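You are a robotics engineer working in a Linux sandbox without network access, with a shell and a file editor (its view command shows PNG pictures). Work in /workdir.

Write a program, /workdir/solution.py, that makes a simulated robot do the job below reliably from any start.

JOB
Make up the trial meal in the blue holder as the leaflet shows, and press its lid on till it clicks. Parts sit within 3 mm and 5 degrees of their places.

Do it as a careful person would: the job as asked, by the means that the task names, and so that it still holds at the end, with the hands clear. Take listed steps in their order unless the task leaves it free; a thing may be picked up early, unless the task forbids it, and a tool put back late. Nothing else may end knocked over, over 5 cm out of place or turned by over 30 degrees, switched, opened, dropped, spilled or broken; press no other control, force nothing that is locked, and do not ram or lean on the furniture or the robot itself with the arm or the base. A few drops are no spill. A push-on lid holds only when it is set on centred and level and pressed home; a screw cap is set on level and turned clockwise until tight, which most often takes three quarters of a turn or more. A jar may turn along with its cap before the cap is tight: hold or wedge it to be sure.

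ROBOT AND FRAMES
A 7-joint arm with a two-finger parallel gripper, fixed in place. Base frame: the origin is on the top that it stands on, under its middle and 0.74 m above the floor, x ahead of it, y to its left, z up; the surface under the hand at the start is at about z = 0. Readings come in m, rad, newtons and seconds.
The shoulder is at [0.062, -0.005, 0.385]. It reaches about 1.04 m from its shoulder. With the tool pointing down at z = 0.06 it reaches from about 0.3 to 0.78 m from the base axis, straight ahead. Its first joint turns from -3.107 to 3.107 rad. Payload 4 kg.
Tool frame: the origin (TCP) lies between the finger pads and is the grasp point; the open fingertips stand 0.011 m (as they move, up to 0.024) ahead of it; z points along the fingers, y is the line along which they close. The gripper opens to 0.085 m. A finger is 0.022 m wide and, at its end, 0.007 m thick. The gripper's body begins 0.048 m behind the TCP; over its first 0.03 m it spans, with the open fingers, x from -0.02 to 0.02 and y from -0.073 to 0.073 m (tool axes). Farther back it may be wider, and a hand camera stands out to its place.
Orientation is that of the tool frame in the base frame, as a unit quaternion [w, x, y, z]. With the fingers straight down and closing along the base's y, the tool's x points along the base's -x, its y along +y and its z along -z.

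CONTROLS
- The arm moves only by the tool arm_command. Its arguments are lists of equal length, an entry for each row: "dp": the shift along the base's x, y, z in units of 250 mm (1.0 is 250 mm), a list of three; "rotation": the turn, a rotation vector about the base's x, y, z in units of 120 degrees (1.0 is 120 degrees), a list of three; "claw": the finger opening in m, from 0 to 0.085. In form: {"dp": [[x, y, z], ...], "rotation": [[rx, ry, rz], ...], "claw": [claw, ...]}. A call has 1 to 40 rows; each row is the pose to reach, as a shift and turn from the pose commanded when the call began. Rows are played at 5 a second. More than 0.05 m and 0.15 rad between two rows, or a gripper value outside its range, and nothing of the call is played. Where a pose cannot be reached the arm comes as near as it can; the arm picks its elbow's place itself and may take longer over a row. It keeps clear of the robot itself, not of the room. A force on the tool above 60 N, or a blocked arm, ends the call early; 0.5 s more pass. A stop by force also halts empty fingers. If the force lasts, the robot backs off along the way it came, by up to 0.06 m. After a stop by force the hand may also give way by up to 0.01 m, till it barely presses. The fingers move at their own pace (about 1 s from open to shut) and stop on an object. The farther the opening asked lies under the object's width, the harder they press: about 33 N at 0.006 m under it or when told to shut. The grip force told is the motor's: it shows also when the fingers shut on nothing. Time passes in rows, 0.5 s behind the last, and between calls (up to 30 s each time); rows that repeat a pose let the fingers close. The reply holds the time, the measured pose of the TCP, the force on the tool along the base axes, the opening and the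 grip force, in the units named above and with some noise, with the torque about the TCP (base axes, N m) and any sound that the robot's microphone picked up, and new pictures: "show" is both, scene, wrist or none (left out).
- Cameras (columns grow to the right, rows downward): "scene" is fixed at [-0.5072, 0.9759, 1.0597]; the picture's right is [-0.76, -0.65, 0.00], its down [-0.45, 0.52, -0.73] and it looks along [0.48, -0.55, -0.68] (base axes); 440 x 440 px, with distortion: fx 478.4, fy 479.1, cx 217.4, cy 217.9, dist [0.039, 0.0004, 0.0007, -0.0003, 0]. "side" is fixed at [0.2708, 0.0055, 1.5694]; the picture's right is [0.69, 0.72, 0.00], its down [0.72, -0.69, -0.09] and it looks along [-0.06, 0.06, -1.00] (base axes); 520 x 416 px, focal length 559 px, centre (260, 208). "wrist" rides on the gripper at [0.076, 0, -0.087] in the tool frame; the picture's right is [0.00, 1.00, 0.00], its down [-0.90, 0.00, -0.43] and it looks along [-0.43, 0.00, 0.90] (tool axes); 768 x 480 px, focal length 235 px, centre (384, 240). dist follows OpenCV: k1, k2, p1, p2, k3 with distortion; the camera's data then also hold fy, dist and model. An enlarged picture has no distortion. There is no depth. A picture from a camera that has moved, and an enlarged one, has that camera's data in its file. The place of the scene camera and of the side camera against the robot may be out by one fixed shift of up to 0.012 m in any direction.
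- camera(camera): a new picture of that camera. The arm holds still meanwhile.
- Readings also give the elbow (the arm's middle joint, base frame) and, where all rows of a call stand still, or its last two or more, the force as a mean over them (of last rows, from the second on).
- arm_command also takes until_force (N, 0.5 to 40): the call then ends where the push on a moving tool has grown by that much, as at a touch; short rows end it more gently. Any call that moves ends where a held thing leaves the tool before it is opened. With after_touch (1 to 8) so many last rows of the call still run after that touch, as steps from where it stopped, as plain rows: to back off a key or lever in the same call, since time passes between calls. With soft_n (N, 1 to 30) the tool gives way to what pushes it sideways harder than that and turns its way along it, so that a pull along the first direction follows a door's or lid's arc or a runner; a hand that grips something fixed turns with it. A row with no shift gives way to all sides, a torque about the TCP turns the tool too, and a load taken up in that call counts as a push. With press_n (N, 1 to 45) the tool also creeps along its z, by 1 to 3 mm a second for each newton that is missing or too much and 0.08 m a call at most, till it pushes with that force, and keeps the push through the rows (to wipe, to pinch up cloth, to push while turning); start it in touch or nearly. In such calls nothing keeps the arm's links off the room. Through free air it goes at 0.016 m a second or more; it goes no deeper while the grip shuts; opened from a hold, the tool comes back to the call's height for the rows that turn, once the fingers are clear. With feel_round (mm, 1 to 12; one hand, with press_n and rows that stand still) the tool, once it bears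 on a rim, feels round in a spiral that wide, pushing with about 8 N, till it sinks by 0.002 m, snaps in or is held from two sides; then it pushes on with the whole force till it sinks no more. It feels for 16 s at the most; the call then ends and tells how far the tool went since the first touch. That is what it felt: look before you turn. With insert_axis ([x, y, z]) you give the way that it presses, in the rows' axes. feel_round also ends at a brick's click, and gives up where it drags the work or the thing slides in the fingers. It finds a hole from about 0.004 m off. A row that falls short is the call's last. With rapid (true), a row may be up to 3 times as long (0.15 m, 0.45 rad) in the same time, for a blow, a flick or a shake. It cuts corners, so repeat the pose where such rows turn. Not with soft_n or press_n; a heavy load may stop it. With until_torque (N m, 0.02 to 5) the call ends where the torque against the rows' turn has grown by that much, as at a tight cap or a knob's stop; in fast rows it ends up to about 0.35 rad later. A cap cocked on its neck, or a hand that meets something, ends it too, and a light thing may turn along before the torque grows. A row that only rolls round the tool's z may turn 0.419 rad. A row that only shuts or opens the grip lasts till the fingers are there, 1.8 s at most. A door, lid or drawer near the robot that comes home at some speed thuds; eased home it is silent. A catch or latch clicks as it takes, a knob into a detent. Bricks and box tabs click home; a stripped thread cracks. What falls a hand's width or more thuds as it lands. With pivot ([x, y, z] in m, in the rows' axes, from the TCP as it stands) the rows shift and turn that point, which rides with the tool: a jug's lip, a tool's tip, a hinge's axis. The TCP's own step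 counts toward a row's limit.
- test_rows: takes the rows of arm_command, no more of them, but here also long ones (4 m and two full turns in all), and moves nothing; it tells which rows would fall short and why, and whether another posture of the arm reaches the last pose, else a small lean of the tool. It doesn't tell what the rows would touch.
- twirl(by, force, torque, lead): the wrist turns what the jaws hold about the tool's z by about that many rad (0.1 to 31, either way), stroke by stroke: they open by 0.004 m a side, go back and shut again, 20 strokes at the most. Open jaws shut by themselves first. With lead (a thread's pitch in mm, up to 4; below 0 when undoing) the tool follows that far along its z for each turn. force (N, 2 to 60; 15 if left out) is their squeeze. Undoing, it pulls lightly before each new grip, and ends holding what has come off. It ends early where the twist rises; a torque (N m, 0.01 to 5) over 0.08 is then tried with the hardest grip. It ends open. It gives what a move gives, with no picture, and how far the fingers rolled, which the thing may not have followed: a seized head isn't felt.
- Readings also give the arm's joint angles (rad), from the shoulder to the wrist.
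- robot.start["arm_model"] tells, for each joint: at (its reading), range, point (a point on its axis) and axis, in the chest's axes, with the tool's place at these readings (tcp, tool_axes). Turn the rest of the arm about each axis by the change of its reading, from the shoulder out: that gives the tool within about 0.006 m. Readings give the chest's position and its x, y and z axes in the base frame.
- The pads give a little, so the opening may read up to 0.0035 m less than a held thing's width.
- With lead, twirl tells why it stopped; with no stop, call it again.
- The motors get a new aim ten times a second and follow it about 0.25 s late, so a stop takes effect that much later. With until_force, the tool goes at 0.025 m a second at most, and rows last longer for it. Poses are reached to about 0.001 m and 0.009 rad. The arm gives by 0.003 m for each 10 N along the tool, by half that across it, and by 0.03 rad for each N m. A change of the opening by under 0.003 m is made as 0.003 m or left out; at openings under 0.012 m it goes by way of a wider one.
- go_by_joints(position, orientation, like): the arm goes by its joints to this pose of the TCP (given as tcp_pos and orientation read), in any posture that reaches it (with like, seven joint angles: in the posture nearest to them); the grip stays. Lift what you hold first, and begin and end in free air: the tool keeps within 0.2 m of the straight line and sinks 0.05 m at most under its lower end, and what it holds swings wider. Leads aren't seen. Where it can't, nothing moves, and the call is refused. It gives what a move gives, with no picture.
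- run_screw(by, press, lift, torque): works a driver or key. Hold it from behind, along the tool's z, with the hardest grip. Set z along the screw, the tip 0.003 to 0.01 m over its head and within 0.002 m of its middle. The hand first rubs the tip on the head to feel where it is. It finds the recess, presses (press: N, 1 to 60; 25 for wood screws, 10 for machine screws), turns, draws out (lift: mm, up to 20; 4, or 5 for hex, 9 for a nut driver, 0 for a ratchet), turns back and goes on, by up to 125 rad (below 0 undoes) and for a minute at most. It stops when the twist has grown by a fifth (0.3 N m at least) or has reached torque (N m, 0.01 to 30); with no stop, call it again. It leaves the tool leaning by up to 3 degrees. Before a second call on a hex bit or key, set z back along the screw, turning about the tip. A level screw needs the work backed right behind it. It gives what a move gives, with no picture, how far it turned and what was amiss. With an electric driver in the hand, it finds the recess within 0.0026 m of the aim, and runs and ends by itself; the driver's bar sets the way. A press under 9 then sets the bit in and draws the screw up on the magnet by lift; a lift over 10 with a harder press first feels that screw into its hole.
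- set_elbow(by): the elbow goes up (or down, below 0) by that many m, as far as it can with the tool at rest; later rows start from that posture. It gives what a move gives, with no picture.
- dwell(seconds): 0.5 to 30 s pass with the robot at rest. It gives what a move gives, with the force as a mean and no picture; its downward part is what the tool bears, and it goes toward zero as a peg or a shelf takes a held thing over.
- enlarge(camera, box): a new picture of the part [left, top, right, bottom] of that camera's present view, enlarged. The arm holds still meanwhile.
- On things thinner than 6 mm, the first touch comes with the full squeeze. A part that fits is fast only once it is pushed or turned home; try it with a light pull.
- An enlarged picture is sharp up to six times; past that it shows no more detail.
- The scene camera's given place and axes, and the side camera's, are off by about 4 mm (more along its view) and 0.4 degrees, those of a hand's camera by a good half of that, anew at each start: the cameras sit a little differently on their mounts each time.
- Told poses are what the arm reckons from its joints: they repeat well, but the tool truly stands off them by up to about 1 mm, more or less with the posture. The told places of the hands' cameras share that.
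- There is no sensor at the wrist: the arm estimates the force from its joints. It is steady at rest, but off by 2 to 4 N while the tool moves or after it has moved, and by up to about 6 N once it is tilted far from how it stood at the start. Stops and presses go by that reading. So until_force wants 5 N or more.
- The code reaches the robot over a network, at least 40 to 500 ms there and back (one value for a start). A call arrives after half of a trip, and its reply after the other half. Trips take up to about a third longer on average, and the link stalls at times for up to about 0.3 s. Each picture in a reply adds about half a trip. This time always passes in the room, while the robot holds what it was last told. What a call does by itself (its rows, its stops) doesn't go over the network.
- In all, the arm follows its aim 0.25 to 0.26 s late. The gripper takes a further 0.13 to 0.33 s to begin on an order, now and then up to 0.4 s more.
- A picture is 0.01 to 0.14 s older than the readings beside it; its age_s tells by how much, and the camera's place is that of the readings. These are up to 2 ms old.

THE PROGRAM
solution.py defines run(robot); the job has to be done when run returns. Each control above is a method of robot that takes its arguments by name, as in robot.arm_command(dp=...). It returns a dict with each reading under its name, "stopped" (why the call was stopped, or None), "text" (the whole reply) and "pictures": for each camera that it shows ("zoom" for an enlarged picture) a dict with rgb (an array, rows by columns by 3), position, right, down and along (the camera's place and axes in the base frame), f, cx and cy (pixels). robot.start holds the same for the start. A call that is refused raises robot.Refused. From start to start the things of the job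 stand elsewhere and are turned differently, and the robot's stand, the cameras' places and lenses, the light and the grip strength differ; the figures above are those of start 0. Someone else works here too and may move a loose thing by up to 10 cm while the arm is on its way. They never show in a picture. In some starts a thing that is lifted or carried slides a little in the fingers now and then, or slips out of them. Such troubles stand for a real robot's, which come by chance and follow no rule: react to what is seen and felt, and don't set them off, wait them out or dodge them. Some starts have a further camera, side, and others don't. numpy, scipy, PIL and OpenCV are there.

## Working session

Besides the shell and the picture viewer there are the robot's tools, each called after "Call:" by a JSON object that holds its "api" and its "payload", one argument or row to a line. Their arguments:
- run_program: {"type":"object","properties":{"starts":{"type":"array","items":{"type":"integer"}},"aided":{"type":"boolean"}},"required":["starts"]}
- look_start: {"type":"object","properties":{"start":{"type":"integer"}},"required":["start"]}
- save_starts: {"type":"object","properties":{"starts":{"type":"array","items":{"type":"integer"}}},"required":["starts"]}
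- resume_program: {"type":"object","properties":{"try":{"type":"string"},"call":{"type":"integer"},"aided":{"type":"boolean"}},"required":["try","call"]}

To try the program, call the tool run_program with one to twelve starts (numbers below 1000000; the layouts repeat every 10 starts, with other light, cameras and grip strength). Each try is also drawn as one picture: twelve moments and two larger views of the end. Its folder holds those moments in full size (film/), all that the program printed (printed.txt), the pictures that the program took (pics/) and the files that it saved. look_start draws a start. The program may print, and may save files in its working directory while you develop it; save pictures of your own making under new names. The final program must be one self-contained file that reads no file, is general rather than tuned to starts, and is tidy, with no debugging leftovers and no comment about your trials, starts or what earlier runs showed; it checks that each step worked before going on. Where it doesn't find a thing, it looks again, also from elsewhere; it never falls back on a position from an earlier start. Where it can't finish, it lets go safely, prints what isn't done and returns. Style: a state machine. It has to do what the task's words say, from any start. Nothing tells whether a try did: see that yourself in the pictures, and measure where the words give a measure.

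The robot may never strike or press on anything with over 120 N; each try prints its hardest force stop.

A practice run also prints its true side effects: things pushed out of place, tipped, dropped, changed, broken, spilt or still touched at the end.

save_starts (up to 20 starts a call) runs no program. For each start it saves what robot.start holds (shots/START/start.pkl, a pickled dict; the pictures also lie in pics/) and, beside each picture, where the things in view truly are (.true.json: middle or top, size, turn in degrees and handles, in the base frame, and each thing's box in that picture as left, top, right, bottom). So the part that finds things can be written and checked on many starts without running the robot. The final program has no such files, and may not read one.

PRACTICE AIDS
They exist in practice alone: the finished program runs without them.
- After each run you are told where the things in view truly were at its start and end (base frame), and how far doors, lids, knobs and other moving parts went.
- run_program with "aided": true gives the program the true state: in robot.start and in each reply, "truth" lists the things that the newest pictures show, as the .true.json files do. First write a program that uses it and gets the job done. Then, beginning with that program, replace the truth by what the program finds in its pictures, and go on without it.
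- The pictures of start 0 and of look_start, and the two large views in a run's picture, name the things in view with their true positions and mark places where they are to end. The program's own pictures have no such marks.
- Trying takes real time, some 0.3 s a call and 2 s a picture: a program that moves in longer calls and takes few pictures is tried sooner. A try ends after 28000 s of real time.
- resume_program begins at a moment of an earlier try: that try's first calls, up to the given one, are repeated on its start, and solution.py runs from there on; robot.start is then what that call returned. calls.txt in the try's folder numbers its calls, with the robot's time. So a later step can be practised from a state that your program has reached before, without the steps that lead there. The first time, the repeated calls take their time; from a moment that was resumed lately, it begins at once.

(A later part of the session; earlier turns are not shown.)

View /workdir/runs/054_start144/film.png

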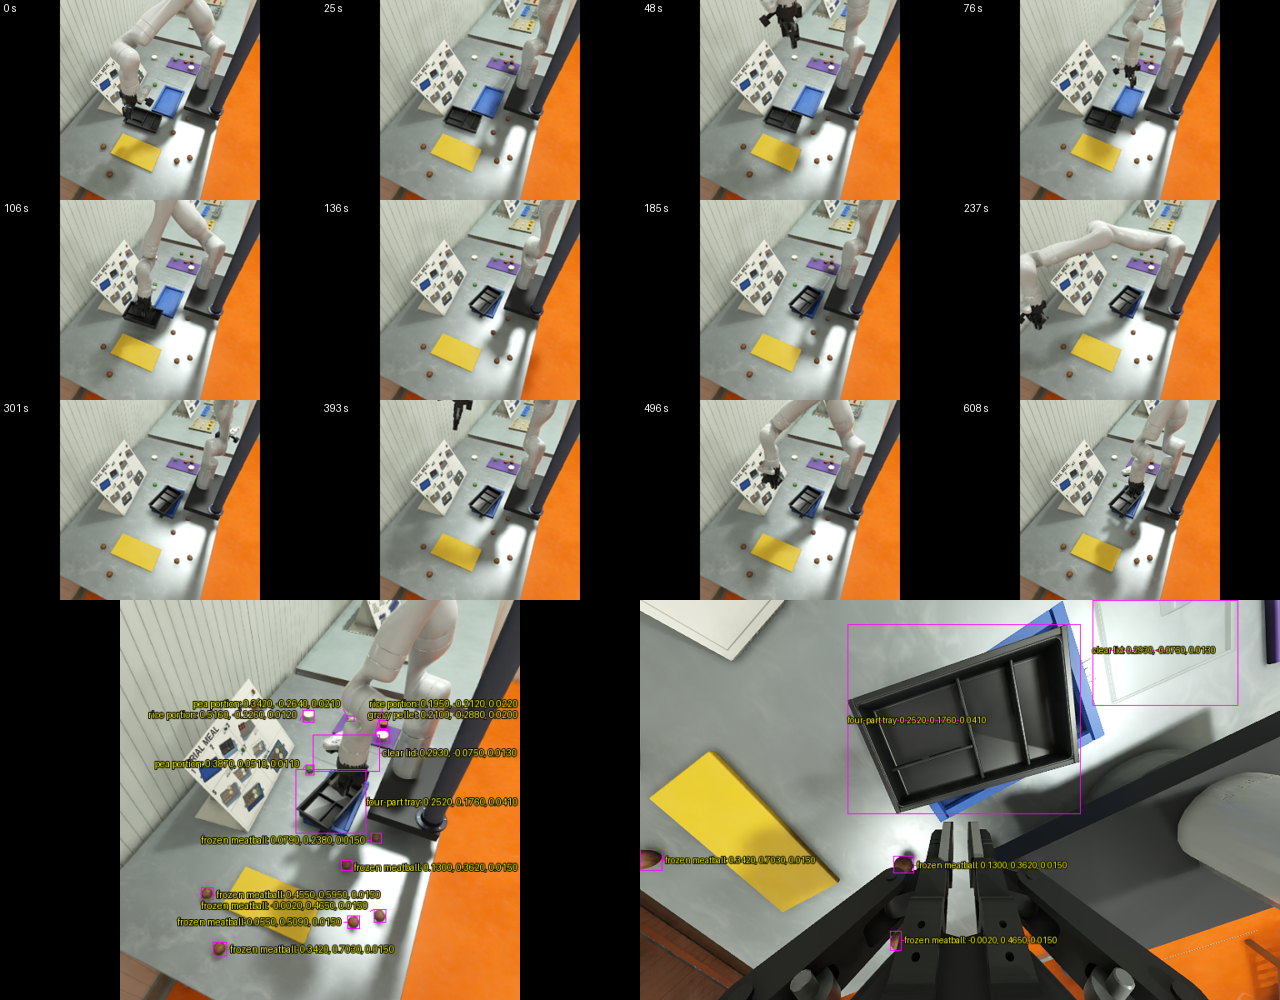

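```bash
cd /workdir; cat src/3_vision.py src/4_find.py
```

```text
# ------------------------------------------------------------------------------------- vision

CAMERA_AT = np.array([0.0757, 0.0, -0.087])
CAMERA_AXES = np.array([[0, 1, 0], [-0.9027, 0, -0.4302], [-0.4302, 0, 0.9027]])
CAMERA_FOCAL, CAMERA_SIZE = 235.2, np.array([768, 480])
FINGERTIPS = np.array([0.0096, 0.0, 0.0237])    # front edge of the shut fingers, in tool axes
FINGER_ROW = 265    # the fingers show only below this row of the hand camera's picture


class Camera:
    """What is known of the hand camera: its error of mounting and its colour cast."""

    def __init__(self, start):
        told = np.array(start["pictures"]["wrist"]["position"])
        self.shift = told - start["tcp_pos"] - rotation_of(start) @ CAMERA_AT
        self.error = np.zeros(6)
        self.white = np.ones(3, np.float32)


class View:
    """A picture of the hand camera, with the means to go between it and the room."""

    def __init__(self, picture, camera):
        self.camera, self.rgb = camera, np.asarray(picture["rgb"], np.uint8)
        self.focal, self.centre = picture["f"], np.array([picture["cx"], picture["cy"]])
        self.told_axes = Rotation.from_matrix(
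            [picture["right"], picture["down"], picture["along"]]).as_matrix()
        self.told_eye = np.array(picture["position"]) - camera.shift
        self.tool_axes = self.told_axes.T @ CAMERA_AXES
        self.tcp = self.told_eye - self.tool_axes @ CAMERA_AT

    @property
    def eye(self):
        return self.told_eye + self.camera.error[:3] @ self.told_axes

    @property
    def axes(self):
        return Rotation.from_rotvec(self.camera.error[3:]).as_matrix() @ self.told_axes

    def pixels(self, points):
        ahead = (points - self.eye) @ self.axes.T
        return self.centre + self.focal * ahead[..., :2] / ahead[..., 2:].clip(1e-3)

    @lru_cache(maxsize=8)
    def signal(self, name):
        """A picture in which one kind of surface is high, whatever the light."""
        white = self.camera.white
        balanced = np.minimum(self.rgb / white, 250 / white.max())
        r, g, b = cv2.split(cv2.GaussianBlur(balanced, (0, 0), 0.8))
        total, most = r + g + b + 30, np.maximum(np.maximum(r, g), b)
        return {
            "red": lambda: ((r - np.maximum(g, b)) - (g - b).clip(0) / 4).clip(0) / total,
            "green": lambda: (g - np.maximum(r, b)).clip(0) / total.clip(250),
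            "blue": lambda: np.minimum(b - g, 2 * (g - r)).clip(0) / total,
            "cream": lambda: 3 * ((np.minimum(r, g) - b) / total).clip(-0.01, 0.03),
            "tint": lambda: (3 * most + 30) / total - 1,
            "light": lambda: np.log(np.minimum(np.minimum(r, g), b) + 20),
            "line": lambda: np.log(total),
            "grain": lambda: grain_of(np.log(total + 30)),
            "colour": lambda: np.log(cv2.merge([r, g, b]) + 20),
            "dark": lambda: 1 - (most + 2 * (b - r - 8).clip(0)).clip(45, 255) / 255,
        }[name]()

    def read(self, name, pixels):
        """A signal at these pixels; NaN outside the picture."""
        at = (pixels - 0.5).clip(-9, 9999).astype(np.float32).reshape(-1, pixels.shape[-2], 2)
        values = cv2.remap(self.signal(name), at, None, cv2.INTER_LINEAR,
                           borderMode=cv2.BORDER_CONSTANT, borderValue=(np.nan,) * 3)
        return values.reshape(pixels.shape[:-1] + values.shape[2:])

    def sample(self, name, points):
        return self.read(name, self.pixels(points))


class Outline:
    """The edge points found in a view near the silhouette of a convex body."""

    def __init__(self, view, body, signal, reach, usable=None):
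        self.view = view
        self.scale = view.focal / ((body.mean(0) - view.eye) @ view.axes[2])
        seen = view.pixels(body)
        hull = cv2.convexHull(seen.astype(np.float32), returnPoints=False)[:, 0]
        lengths = np.linalg.norm(seen[np.roll(hull, -1)] - seen[hull], axis=1)
        stations = (np.arange(120) + 0.5) / 120 * lengths.sum()
        side = np.searchsorted(lengths.cumsum(), stations)
        share = 1 - (lengths.cumsum()[side] - stations) / lengths[side]
        self.first, self.second = hull[side], np.roll(hull, -1)[side]
        points = body[self.first] + share[:, None] * (body[self.second] - body[self.first])
        along, outward = self.directions(seen)

        steps = np.linspace(-reach, reach, 49) * self.scale
        band = np.linspace(-0.5, 0.5, 5) * min(lengths.sum() / 120, 0.005 * self.scale)
        comb = (view.pixels(points)[:, None, None] + band[:, None, None] * along[:, None, None]
                + steps[:, None] * outward[:, None, None])
        profile = np.atleast_3d(view.read(signal, comb).mean(1))
        keep = np.isfinite(profile).all((1, 2)) & (True if usable is None else usable(points))
        millimetre = 0.001 * self.scale / (steps[1] - steps[0])
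        fall = -ndimage.gaussian_filter1d(np.nan_to_num(profile), max(1.0, 0.4 * millimetre),
                                          axis=1, order=1, mode="nearest")
        fall = (np.abs(fall) if signal == "colour" else fall).sum(2)
        if signal == "line":    # clear plastic shows as a band that may be light or dark
            fall = ndimage.gaussian_filter1d(np.sqrt(np.abs(fall)), 2 * millimetre, mode="constant")
        rows, peak = np.arange(len(fall)), fall.argmax(1).clip(1, len(steps) - 2)
        before, at, after = (fall[rows, peak + k] for k in (-1, 0, 1))
        fine = (0.5 * (before - after) / np.minimum(before - 2 * at + after, -1e-9)).clip(-1, 1)
        found = comb[rows, 2, peak] + (fine * (steps[1] - steps[0]))[:, None] * outward
        self.sought = keep.sum()
        keep &= at > 0.2 * np.median(at[keep] if keep.any() else at).clip(1e-5)
        self.found, self.first, self.second = found[keep], self.first[keep], self.second[keep]

    def directions(self, seen):
        along = seen[self.second] - seen[self.first]
        along /= np.linalg.norm(along, axis=1, keepdims=True) + 1e-9
        return along, np.stack([along[:, 1], -along[:, 0]], 1)

    def misfit(self, body):
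        """How far outside the body's silhouette each edge point lies."""
        seen = self.view.pixels(body)
        return ((self.found - seen[self.first]) * self.directions(seen)[1]).sum(1) / self.scale


def fit_body(views, shape, guess, stages, rough=0.0005, prior=None, usable=None):
    """Fit the parameters of shape(parameters) to its silhouettes in the views.

    Each stage seeks the edges anew, in a signal and within a reach.  prior(parameters) may give
    further misfits, in standard deviations.  Returns the parameters and the share of the
    silhouettes that lies on edges.
    """
    values = np.array(guess, float)

    def misfits(trial):
        body = shape(trial)
        return np.concatenate([outline.misfit(body) / rough for outline in outlines]
                              + [prior(trial) if prior else [], (trial - guess) / 0.02])

    for signal, reach in stages:
        outlines = [Outline(view, shape(values), signal, reach, usable) for view in views]
        count = sum(len(outline.found) for outline in outlines)
        if count < 15:
            return values, 0.0
        for tolerance in np.geomspace(max(1.0, reach / rough), 1.0, 6):
            now = misfits(values)
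            slopes = np.array([misfits(values + step) - now
                               for step in np.eye(len(values)) * 1e-5]).T / 1e-5
            weights = np.ones(len(now))
            weights[:count] = 1 / (1 + (now[:count] / (2 * tolerance)) ** 2)
            values = values - np.linalg.lstsq(slopes * weights[:, None], now * weights)[0]
    body = shape(values)
    return values, np.mean([(np.abs(outline.misfit(body)) < 2.5 * rough).sum()
                            / max(outline.sought, 15) for outline in outlines])


class Plan:
    """Views laid on one level grid, as a map of a part of the table."""

    def __init__(self, views, place, half, cell, blinds=()):
        u, v = (np.arange(-h, h + cell / 2, cell) for h in half)
        self.points = put(np.stack(np.broadcast_arrays(u, v[:, None], 0.0), -1), place)
        self.views, self.place, self.half, self.cell = views, place, np.array(half), cell
        self.pixels = []
        for view in views:
            pixels = view.pixels(self.points).astype(np.float32)
            for blind in blinds:
                shadow = self.cells(view.eye + (blind - view.eye) * (
                    (view.eye[2] - place[2]) / (view.eye[2] - blind[:, 2:]).clip(0.02)))
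                mask = np.zeros(pixels.shape[:2], np.uint8)
                cv2.fillConvexPoly(mask, cv2.convexHull(shadow.astype(np.int32)), 1)
                pixels[mask > 0] = -9
            self.pixels.append(pixels)

    def cells(self, points):
        return (local(points, self.place)[..., :2] + self.half) / self.cell

    def layers(self, name):
        return np.array([view.read(name, pixels) for view, pixels in zip(self.views, self.pixels)])

    def map(self, name):
        return median(self.layers(name))

    def rectangle(self, mask):
        """Middle, sides and turn in degrees of the least rectangle round the cells of a mask."""
        return cv2.minAreaRect(self.points[mask][:, :2].astype(np.float32))

    def spots(self, layer, radius):
        """How much a disc at each cell stands over nearly all of its surroundings."""
        size = radius / self.cell
        smooth = ndimage.uniform_filter(np.nan_to_num(layer), max(1, round(size / 3)))
        smooth[np.isnan(layer)] = np.nan

        def round_about(distance, count):
            shifts = rings((distance, 0), count=count)
            return np.sort([cv2.warpAffine(smooth, np.array([[1, 0, x], [0, 1, y]]),
                                           smooth.shape[::-1], flags=cv2.INTER_NEAREST,
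                                           borderValue=np.nan) for x, y, _ in shifts], axis=0)

        inside, outside = round_about(0.6 * size, 8), round_about(1.55 * size, 12)
        return inside[1:].mean(0) * 0.5 + inside[1] * 0.5 - outside[8]


def grain_of(picture):
    """High where a picture is covered with thin dark lines, as rice is from close by."""
    lines = cv2.morphologyEx(picture, cv2.MORPH_BLACKHAT, np.ones((5, 5)))
    lines = cv2.GaussianBlur(lines.clip(0, 0.06), (0, 0), 2).clip(0.006, 0.022)
    for operation, size in ((cv2.MORPH_CLOSE, 15), (cv2.MORPH_OPEN, 21)):
        lines = cv2.morphologyEx(lines, operation,
                                 cv2.getStructuringElement(cv2.MORPH_ELLIPSE, (size, size)))
    return 8 * (lines - 0.006)


def median(layers):
    """Median over the first axis that passes over NaN, and is NaN where all are."""
    ordered, count = np.sort(layers, axis=0), np.isfinite(layers).sum(0, keepdims=True)
    middle = [np.take_along_axis(ordered, k.clip(0), 0)[0] for k in ((count - 1) // 2, count // 2)]
    return (middle[0] + middle[1]) / 2


def rotation_of(reading):
    return Rotation.from_quat(np.roll(reading["orientation"], -1)).as_matrix()


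# ------------------------------------------------------------------------------ finding things

def white_of(views):
    """The camera's colour cast, from the nearly grey surfaces in the views."""
    rgb = np.concatenate([view.rgb[::6, ::6].reshape(-1, 3) for view in views])
    rgb = rgb[(rgb.min(1) > 50) & (rgb.max(1) < 235) & (rgb.min(1) > 0.7 * rgb.max(1))]
    return np.median(rgb / rgb.mean(1, keepdims=True), axis=0).astype(np.float32)


def find_slab(plan, mask, body):
    """Place of the patch of the mask that is most like the body seen from above, or None."""
    mask = cv2.morphologyEx(mask.astype(np.uint8), cv2.MORPH_OPEN, np.ones((3, 3)))
    count, labels, stats, _ = cv2.connectedComponentsWithStats(mask)
    size, best = 2 * body[:, :2].max(0), (0.07, None)
    for label in range(1, count):
        if stats[label, cv2.CC_STAT_AREA] * plan.cell ** 2 > 0.4 * size.prod():
            (x, y), (a, b), degrees = plan.rectangle(labels == label)
            miss = np.abs([max(a, b), min(a, b)] - size).sum()
            if miss < best[0]:
                best = (miss, np.array([x, y, 0, np.radians(degrees + 90 * (b > a))]))
    return best[1]


def fit_flat(views, flat, place, reaches):
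    """Refine x, y and yaw of a level thing; returns its place and how well it fits."""
    def place_at(values):
        return np.array([values[0], values[1], place[2], values[2] * 10])

    values, fit = fit_body(views, lambda trial: put(flat.body, place_at(trial)),
                           [place[0], place[1], place[3] / 10],
                           [(flat.signal, reach) for reach in reaches], flat.rough)
    return place_at(values), fit


def rim_shows(view, flat, place, usable):
    """Whether an edge runs along each side of a flat thing's rim, as far as it is in sight."""
    rim = flat.body[-4:]
    for a, b in zip(rim, np.roll(rim, 1, 0)):
        across = np.outer(np.linspace(-0.008, 0.008, 33), np.cross(b - a, UP) / apart(a, b))
        points = put(np.linspace(a, b, 44)[2:-2, None] + across, place)
        profiles = np.where(usable(points), view.sample("line", points), np.nan)
        profiles = profiles.reshape(8, 5, -1).mean(1)
        fine = profiles - ndimage.gaussian_filter1d(profiles, 3, mode="nearest")
        contrasts = np.ptp(fine[:, 6:-6], axis=1)
        if (contrasts < 0.025).sum() > 0.6 * np.isfinite(contrasts).sum():
            return False
    return True


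def find_fingertips(view):
    """The pixel at which the slit between the shut fingers meets their front edge."""
    picture = cv2.GaussianBlur(np.log(view.rgb + 20.0), (0, 0), 1.5)
    x, y = view.pixels(view.tcp + view.tool_axes @ FINGERTIPS).astype(int)
    pad = int(0.04 * view.focal)
    slit = np.median(picture[y + 2 * pad:y + 3 * pad, x - 2 * pad:x + 2 * pad].sum(2), axis=0)
    x += ndimage.gaussian_filter1d(slit, pad / 8, order=2, mode="nearest").argmax() - 2 * pad
    steps = np.abs(np.diff(picture[y - 2 * pad:y + 2 * pad, x - pad:x + pad], axis=0)).sum(2)
    return np.array([x + 0.5, y + np.percentile(steps, 25, axis=1).argmax() - 2 * pad + 1])


def fit_holder(views, fingers, place):
    """The holder's place and how well it fits; sets the camera's error of mounting with it."""
    camera, seen = fingers.camera, find_fingertips(fingers)

    def shape(values):
        camera.error = values[3:] * [1, 1, 1, 2, 2, 2]
        return put(HOLDER, [values[0], values[1], 0, values[2] * 10])

    def prior(values):
        tips = fingers.pixels(fingers.tcp + fingers.tool_axes @ FINGERTIPS)
        return np.r_[values[3:] / 0.0025, 3 * (tips - seen)]

    values, fit = fit_body(views, shape, np.r_[place[:2], place[3] / 10, np.zeros(6)],
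                           [("blue", reach) for reach in (0.018, 0.008, 0.003, 0.002)], prior=prior)
    return np.array([values[0], values[1], 0, values[2] * 10]), fit


def leaflet_face(place, margin=0.0):
    """Corners of the leaflet's board, whose place is the middle of its lower edge."""
    slope = np.array([0, np.sin(LEAFLET_LEAN), np.cos(LEAFLET_LEAN)])
    side = np.array([LEAFLET_WIDTH / 2 + margin, 0, 0])
    return put([i * side + k * slope for i in (-1, 1)
                for k in (-margin, LEAFLET_LENGTH + margin)], place)


def find_leaflet(views, holder):
    """Place of the leaning board behind the holder, from its print seen in stereo, or None."""
    plan = Plan(views, np.r_[put((0, 0.33, 0.13), holder), holder[3]], (0.45, 0.3), 0.0012)
    sift, marks = cv2.SIFT_create(), []
    for view, layer in zip(views, plan.layers("line")):
        grey = np.nan_to_num(np.exp(layer) / 3.2).astype(np.uint8)
        keys, looks = sift.detectAndCompute(grey, None)
        if len(keys) > 1:
            columns, rows = np.round([key.pt for key in keys]).astype(int).T
            marks.append((view.eye, plan.points[rows, columns] - view.eye, looks))
    cloud = [np.empty((0, 3))]
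    for (eye_a, rays_a, looks_a), (eye_b, rays_b, looks_b) in itertools.combinations(marks, 2):
        pairs = [(m.queryIdx, m.trainIdx) for m, n in cv2.BFMatcher().knnMatch(looks_a, looks_b, 2)
                 if m.distance < 0.85 * n.distance]
        if pairs:
            a, b = rays_a[np.array(pairs)[:, 0]], rays_b[np.array(pairs)[:, 1]]
            normal = np.cross(a, b)
            square = (normal ** 2).sum(1) + 1e-12
            met = eye_a + a * ((np.cross(eye_b - eye_a, b) * normal).sum(1) / square)[:, None]
            gap = np.abs(normal @ (eye_b - eye_a)) / np.sqrt(square)
            cloud.append(met[(gap < 0.004) & (met[:, 2] > 0.02) & (met[:, 2] < 0.28)])
    cloud, support, place = np.concatenate(cloud), 11, None
    for yaw in holder[3] + np.radians(np.arange(-45, 46)):
        u, v, z = (cloud @ turn(yaw)).T
        v = v - z * np.tan(LEAFLET_LEAN)
        counts = np.diff(np.searchsorted(np.sort(v), v[:, None] + [-0.005, 0.005]))[:, 0]
        if counts.max(initial=0) > support:
            on_board = np.abs(v - v[counts.argmax()]) < 0.005
            support = on_board.sum()
            middle = np.percentile(u[on_board], [6, 94]).mean()
            place = np.r_[turn(yaw) @ [middle, np.median(v[on_board]), 0], yaw]
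    if place is None:
        return None
    # The board's side edges lie where its white falls off to the table on both sides.
    offsets = np.arange(-0.12, 0.12, 0.002)
    heights = np.linspace(0.01, 0.12, 12)[:, None] * [0, np.tan(LEAFLET_LEAN), 1]

    def strip(u):
        points = put(heights + (offsets + u)[:, None, None] * [1, 0, 0], place)
        return np.array([view.sample("light", points) for view in views])

    steps = [median(np.moveaxis(strip(side * (LEAFLET_WIDTH / 2 - 0.004))
                                - strip(side * (LEAFLET_WIDTH / 2 + 0.004)), 1, -1
                                ).reshape(-1, len(offsets))) for side in (-1, 1)]
    match = ndimage.gaussian_filter1d(np.nan_to_num(steps).clip(-0.2, 0.2).sum(0), 1)
    return np.r_[put((offsets[match.argmax()], 0, 0), place), place[3]]


def tray_way_round(views, place):
    """The tray's place with its yaw turned so that the dividers lie where they show."""
    def edges(yaw):
        total = 0.0
        for (u0, u1), (v0, v1) in DIVIDERS[1:]:
            lengthwise = u1 - u0 > v1 - v0
            along = np.linspace(-0.035, 0.035, 30)[:, None, None] * [lengthwise, not lengthwise, 0]
            across = np.linspace(-0.004, 0.004, 17)[:, None] * [not lengthwise, lengthwise, 0]
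            points = put(along + across + [(u0 + u1) / 2, (v0 + v1) / 2, DIVIDER_TOP - 0.001],
                         np.r_[place[:3], yaw])
            for view in views:
                total += np.nansum(np.abs(median(np.diff(view.sample("line", points)))))
        return total

    return np.r_[place[:3], max(place[3], wrap(place[3] + np.pi), key=edges)]


def plain_table(plan):
    return (plan.map("tint") < 0.15) & (plan.map("dark") < 0.8)


def find_lid(plan):
    """Place of the faint rectangle of the lid's rim on the plain parts of a plan, or None."""
    layers, plain = plan.layers("line"), plain_table(plan)
    half, best = (LID[:, :2].max(0) - 0.001) / plan.cell, (0.0, None)
    slopes = [np.gradient(layers, axis=axis) for axis in (2, 1)]
    tensor = np.dstack([np.nan_to_num(median(a * b / (slopes[0] ** 2 + slopes[1] ** 2 + 2e-4)))
                        for a, b in itertools.combinations_with_replacement(slopes, 2)])
    tensor = cv2.GaussianBlur(tensor, (0, 0), 0.002 / plan.cell)
    side = int(np.hypot(*plain.shape))
    stack = np.float32(np.dstack([tensor[..., 0] - tensor[..., 2], 2 * tensor[..., 1], plain]))
    for yaw in np.radians(np.arange(0, 180, 2.0)):
        back = np.c_[turn(yaw)[:2, :2], plan.half / plan.cell - turn(yaw)[:2, :2].sum(1) * side / 2]
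        turned = cv2.warpAffine(stack, back, (side, side), flags=cv2.WARP_INVERSE_MAP + 1)
        cos, sin = np.float32([np.cos(2 * yaw), np.sin(2 * yaw)])
        crosswise = turned[..., 0] * cos + turned[..., 1] * sin
        length, width = (1.9 * half).astype(int)
        ends, sides = cv2.blur(crosswise, (1, width)), cv2.blur(-crosswise, (length, 1))
        four = ([np.roll(ends, round(k * half[0]), 1) for k in (-1, 1)]
                + [np.roll(sides, round(k * half[1]), 0) for k in (-1, 1)])
        score = np.prod(np.clip(four, 0.003, None), axis=0) ** 0.25
        score *= cv2.blur(turned[..., 2], (length, width)) > 0.8
        row, column = np.unravel_index(score.argmax(), score.shape)
        if score.max() > best[0]:
            x, y, _ = put(np.r_[back @ [column, row, 1] * plan.cell - plan.half, 0], plan.place)
            best = (score.max(), np.array([x, y, 0, plan.place[3] + yaw]))
    return best[1]


def find_mats(plan):
    """The strongly coloured boards that parts lie on, as obstacles."""
    coloured = (plan.map("tint") > 0.25) & ~(plan.map("blue") > 0.06)
    coloured = cv2.morphologyEx(coloured.astype(np.uint8), cv2.MORPH_CLOSE, np.ones((3, 3)))
    wider_than_food = np.ones((round(0.04 / plan.cell),) * 2)
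    count, labels = cv2.connectedComponents(
        cv2.morphologyEx(coloured, cv2.MORPH_OPEN, wider_than_food))
    mats = []
    for label in range(1, count):
        (x, y), (a, b), degrees = plan.rectangle(labels == label)
        if 0.09 < min(a, b) and max(a, b) < 0.32:
            mats.append(Solid((x, y, 0), (a / 2, b / 2, MAT_TOP + 0.001),
                              turn(np.radians(degrees)), 0.003))
    return mats


def peaks_of(plan, scores, least):
    """Pieces at the peaks of each food's map of scores, the plainest first."""
    peaks, pieces = [], []
    for food, score in scores.items():
        score = cv2.GaussianBlur(np.nan_to_num(score), (0, 0), 0.002 / plan.cell)
        highest = ndimage.maximum_filter(score, round(food.radius / plan.cell))
        peaks += [Piece(food, plan.points[row, column] * [1, 1, 0], score[row, column])
                  for row, column in np.argwhere((score == highest) & (score > least))]
    for peak in sorted(peaks, key=lambda peak: -peak.score):
        if all(apart(peak.foot, other.foot) > 0.7 * (peak.food.radius + other.food.radius)
               for other in pieces):
            pieces.append(peak)
            top = peak.foot + UP * plan.place[2]
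            if peak.food is MEATBALL and redness(plan.views, top) > 0.345:
                peak.food = GRAVY
    return pieces


def redness(views, point):
    """How strong the colour round a point is; gravy's is stronger than meat's."""
    ring = rings((0.004, 0), (0.008, 0), (0.011, 0), count=12) + point
    r, g, b = np.concatenate([np.exp(view.sample("colour", ring)) - 20 for view in views]).T
    return np.nanpercentile(np.r_[(r - b) / (r + g + b + 1), 0], 90)


def find_pieces(plan, close):
    """The portions of food that lie on the table.  From afar, rice shows only as a pale spot."""
    scores = {food: plan.spots(plan.map(food.signal), food.radius)
              for food in (MEATBALL, PEAS) + (RICE,) * close}
    pieces = peaks_of(plan, scores, 0.03)
    if not close:
        pale = peaks_of(plan, {RICE: plan.spots(plan.map("cream"), 0.9 * RICE.radius)}, 0.015)
        pieces += [hint for hint in pale if all(apart(hint.foot, p.foot) > 0.03 for p in pieces)]
    return pieces


def find_contents(views, tray):
    """The portions of food that lie in or on the tray, close as they may be to one another."""
    def within(points, margin):
        return (np.abs(local(points, tray)[..., :2]) < np.add(TRAY_INSIDE, margin)).all(-1)

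    plan = Plan(views, raised(tray, 0.022), np.add(TRAY_INSIDE, 0.035), 0.001)
    dark, red = plan.map("dark"), plan.map("red") > 0.06
    green = ndimage.binary_fill_holes((plan.map("green") > 0.02) & (dark < 0.81))
    limit = np.where(plan.map("grain") > 0.03, 0.7, 0.42 * within(plan.points, 0.012))
    pale = (dark < limit) & ~red & ~green & ~(plan.map("blue") > 0.06)
    scores = {}
    for food, mask in ((MEATBALL, red), (PEAS, green), (RICE, pale)):
        size = round(2 * food.radius / plan.cell) | 1
        disc = cv2.getStructuringElement(cv2.MORPH_ELLIPSE, (size, size))
        scores[food] = cv2.filter2D(mask / disc.sum(), -1, disc * 1.0,
                                    borderType=cv2.BORDER_CONSTANT)
    scores[RICE] *= 1.15    # on its edge, it covers less than the others do
    return [piece for piece in peaks_of(plan, scores, 0.65) if within(piece.foot, 0.016)]


def recognise(pieces, known):
    """The pieces, with what is known of those that lay in the same places before."""
    for piece, old in itertools.product(pieces, known):
        if apart(old.foot, piece.foot) < 0.012 and old.food.signal == piece.food.signal:
            piece.food, piece.sure, piece.attempts = old.food, old.sure, old.attempts
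    return pieces


def shows(view, piece):
    """Whether the colour or the grain of a piece shows where it should lie."""
    food = piece.food
    points = rings((0.35 * food.radius, 0), (0.7 * food.radius, 0), count=16)
    values = view.sample(food.signal, points + piece.foot + UP * 0.7 * food.height)
    return (values > 0.06).mean() > 0.3


def stages_for(signal):
    return [(signal, 0.009), (signal, 0.004), ("colour", 0.002)]


def fit_piece(views, piece, stages, free=2):
    """A piece fitted to its silhouettes in x and y (2), in z too (3), or in its tilt too (5)."""
    guess = np.r_[piece.foot, np.divide(piece.tilt, 50)]

    def piece_at(values, score=1.0):
        values = np.r_[values, guess[free:]]
        return Piece(piece.food, values[:3], score, values[3:] * 50)

    return piece_at(*fit_body(views, lambda values: piece_at(values).body, guess[:free], stages,
                              prior=lambda values: (values[3:] - guess[3:free]) / 0.004))


def locate(views, food, feet, levels, stages):
    """How a portion lies near one of the feet: flat on one of the levels, unless clearly not."""
    def best(feet, tilts, free):
        return max((fit_piece(views, Piece(food, foot, tilt=tilt), stages, free)
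                    for foot in feet for tilt in tilts),
                   key=lambda fit: fit.score + 0.04 * fit.axes[2, 2])

    def either_way(tilt):
        """Both ways up for a pellet; the other portions are alike at top and bottom."""
        angle = np.hypot(*tilt)
        ways = [tilt, tilt * (1 - np.pi / angle) if angle else np.array([np.pi, 0])]
        return ways if food is GRAVY else [ways[int(angle > np.pi / 2)]]

    loose = best(feet, [np.zeros(2)], 3)
    flat = best([np.r_[loose.foot[:2], z] for z in levels], either_way(loose.tilt), 2)
    if food is not MEATBALL:
        askew = best(feet, np.r_[rings((0.6, 0), count=6), rings((1.5, 0), count=8)[:4]][:, :2], 5)
        askew = best([askew.foot], either_way(askew.tilt), 5)
        loose = askew if abs(askew.axes[2, 2]) < 0.985 else loose
    lifted = loose.foot[2] > flat.foot[2] + 0.0035
    return loose if loose.score > flat.score + (0.03 if lifted else 0.09) else flat


def identify(views, piece, feet, levels, stages):
    """What a piece is, by its shape and colour, and how it lies."""
    def merit(fit):
        return fit.score + 3 * (0.36 - redness(views, fit.middle)) * (fit.food is MEATBALL)

    return max((locate(views, food, feet, levels, stages) for food in RECIPE if piece.may_be(food)),
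               key=merit)
```

```bash
cd /workdir; cat runs/032_start62/printed.txt runs/038_start116/printed.txt | cut -c1-150; ls runs/054_start141 | grep lid; grep -h -c "left the tool" runs/0[34][0-9]_start*/printed.txt | sort | uniq -c
```

```text
place_food: stopped in row 5: the held thing left the tool; the commanded pose is now the measured one
fetch_food: stopped in row 6: the held thing left the tool; the commanded pose is now the measured one
fetch_food: the fingers did not shut on a pea portion
place_food: stopped in row 14: the held thing left the tool; the commanded pose is now the measured one
press_lid: stopped in row 6: the held thing left the tool; the commanded pose is now the measured one
The meal is made up and closed.
place_food: SIMULATED slip
place_food: SIMULATED slip
place_food: stopped in row 9: the held thing left the tool; the commanded pose is now the measured one
place_food: SIMULATED slip
press_lid: stopped in row 4: the held thing left the tool; the commanded pose is now the measured one
The meal is made up and closed.
p0426_fetch_lid.pkl
p0426_fetch_lid.png
p0428_fetch_lid.pkl
p0428_fetch_lid.png
p0433_fetch_lid.pkl
p0433_fetch_lid.png
p0446_check_lid.pkl
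p0446_check_lid.png
     44 0
      7 1
      6 2
      5 3
      2 4
```

```bash
cd /workdir; cat dev/mm.py | head -20; python3 dev/mm.py 3 runs/054_start141/p0426_fetch_lid.png runs/054_start141/p0446_check_lid.png $(ls runs/054_start142/*fetch_lid.png | head -1) runs/054_start142/*check_lid.png $(ls runs/054_start134/*fetch_lid.png | head -1) runs/054_start134/*check_lid.png
```

```text
import sys,cv2,numpy as np
fs=sys.argv[2:]; cols=int(sys.argv[1]); W=1500//cols
ims=[]
for f in fs:
    im=cv2.imread(f); s=min(W/im.shape[1],W*0.8/im.shape[0]); im=cv2.resize(im,None,fx=s,fy=s,interpolation=cv2.INTER_AREA); c=np.zeros((int(W*0.8)+1,W+1,3),np.uint8); c[:im.shape[0],:im.shape[1]]=im
    c=(255*(c/255)**0.8).astype(np.uint8); cv2.putText(c,f.split('/')[-1][:12],(5,20),0,0.6,(0,255,255),2); ims.append(c)
ims+=[ims[0]*0]*(-len(ims)%cols)
cv2.imwrite('/workdir/v/a.png',np.vstack([np.hstack(ims[i:i+cols]) for i in range(0,len(ims),cols)]))
```

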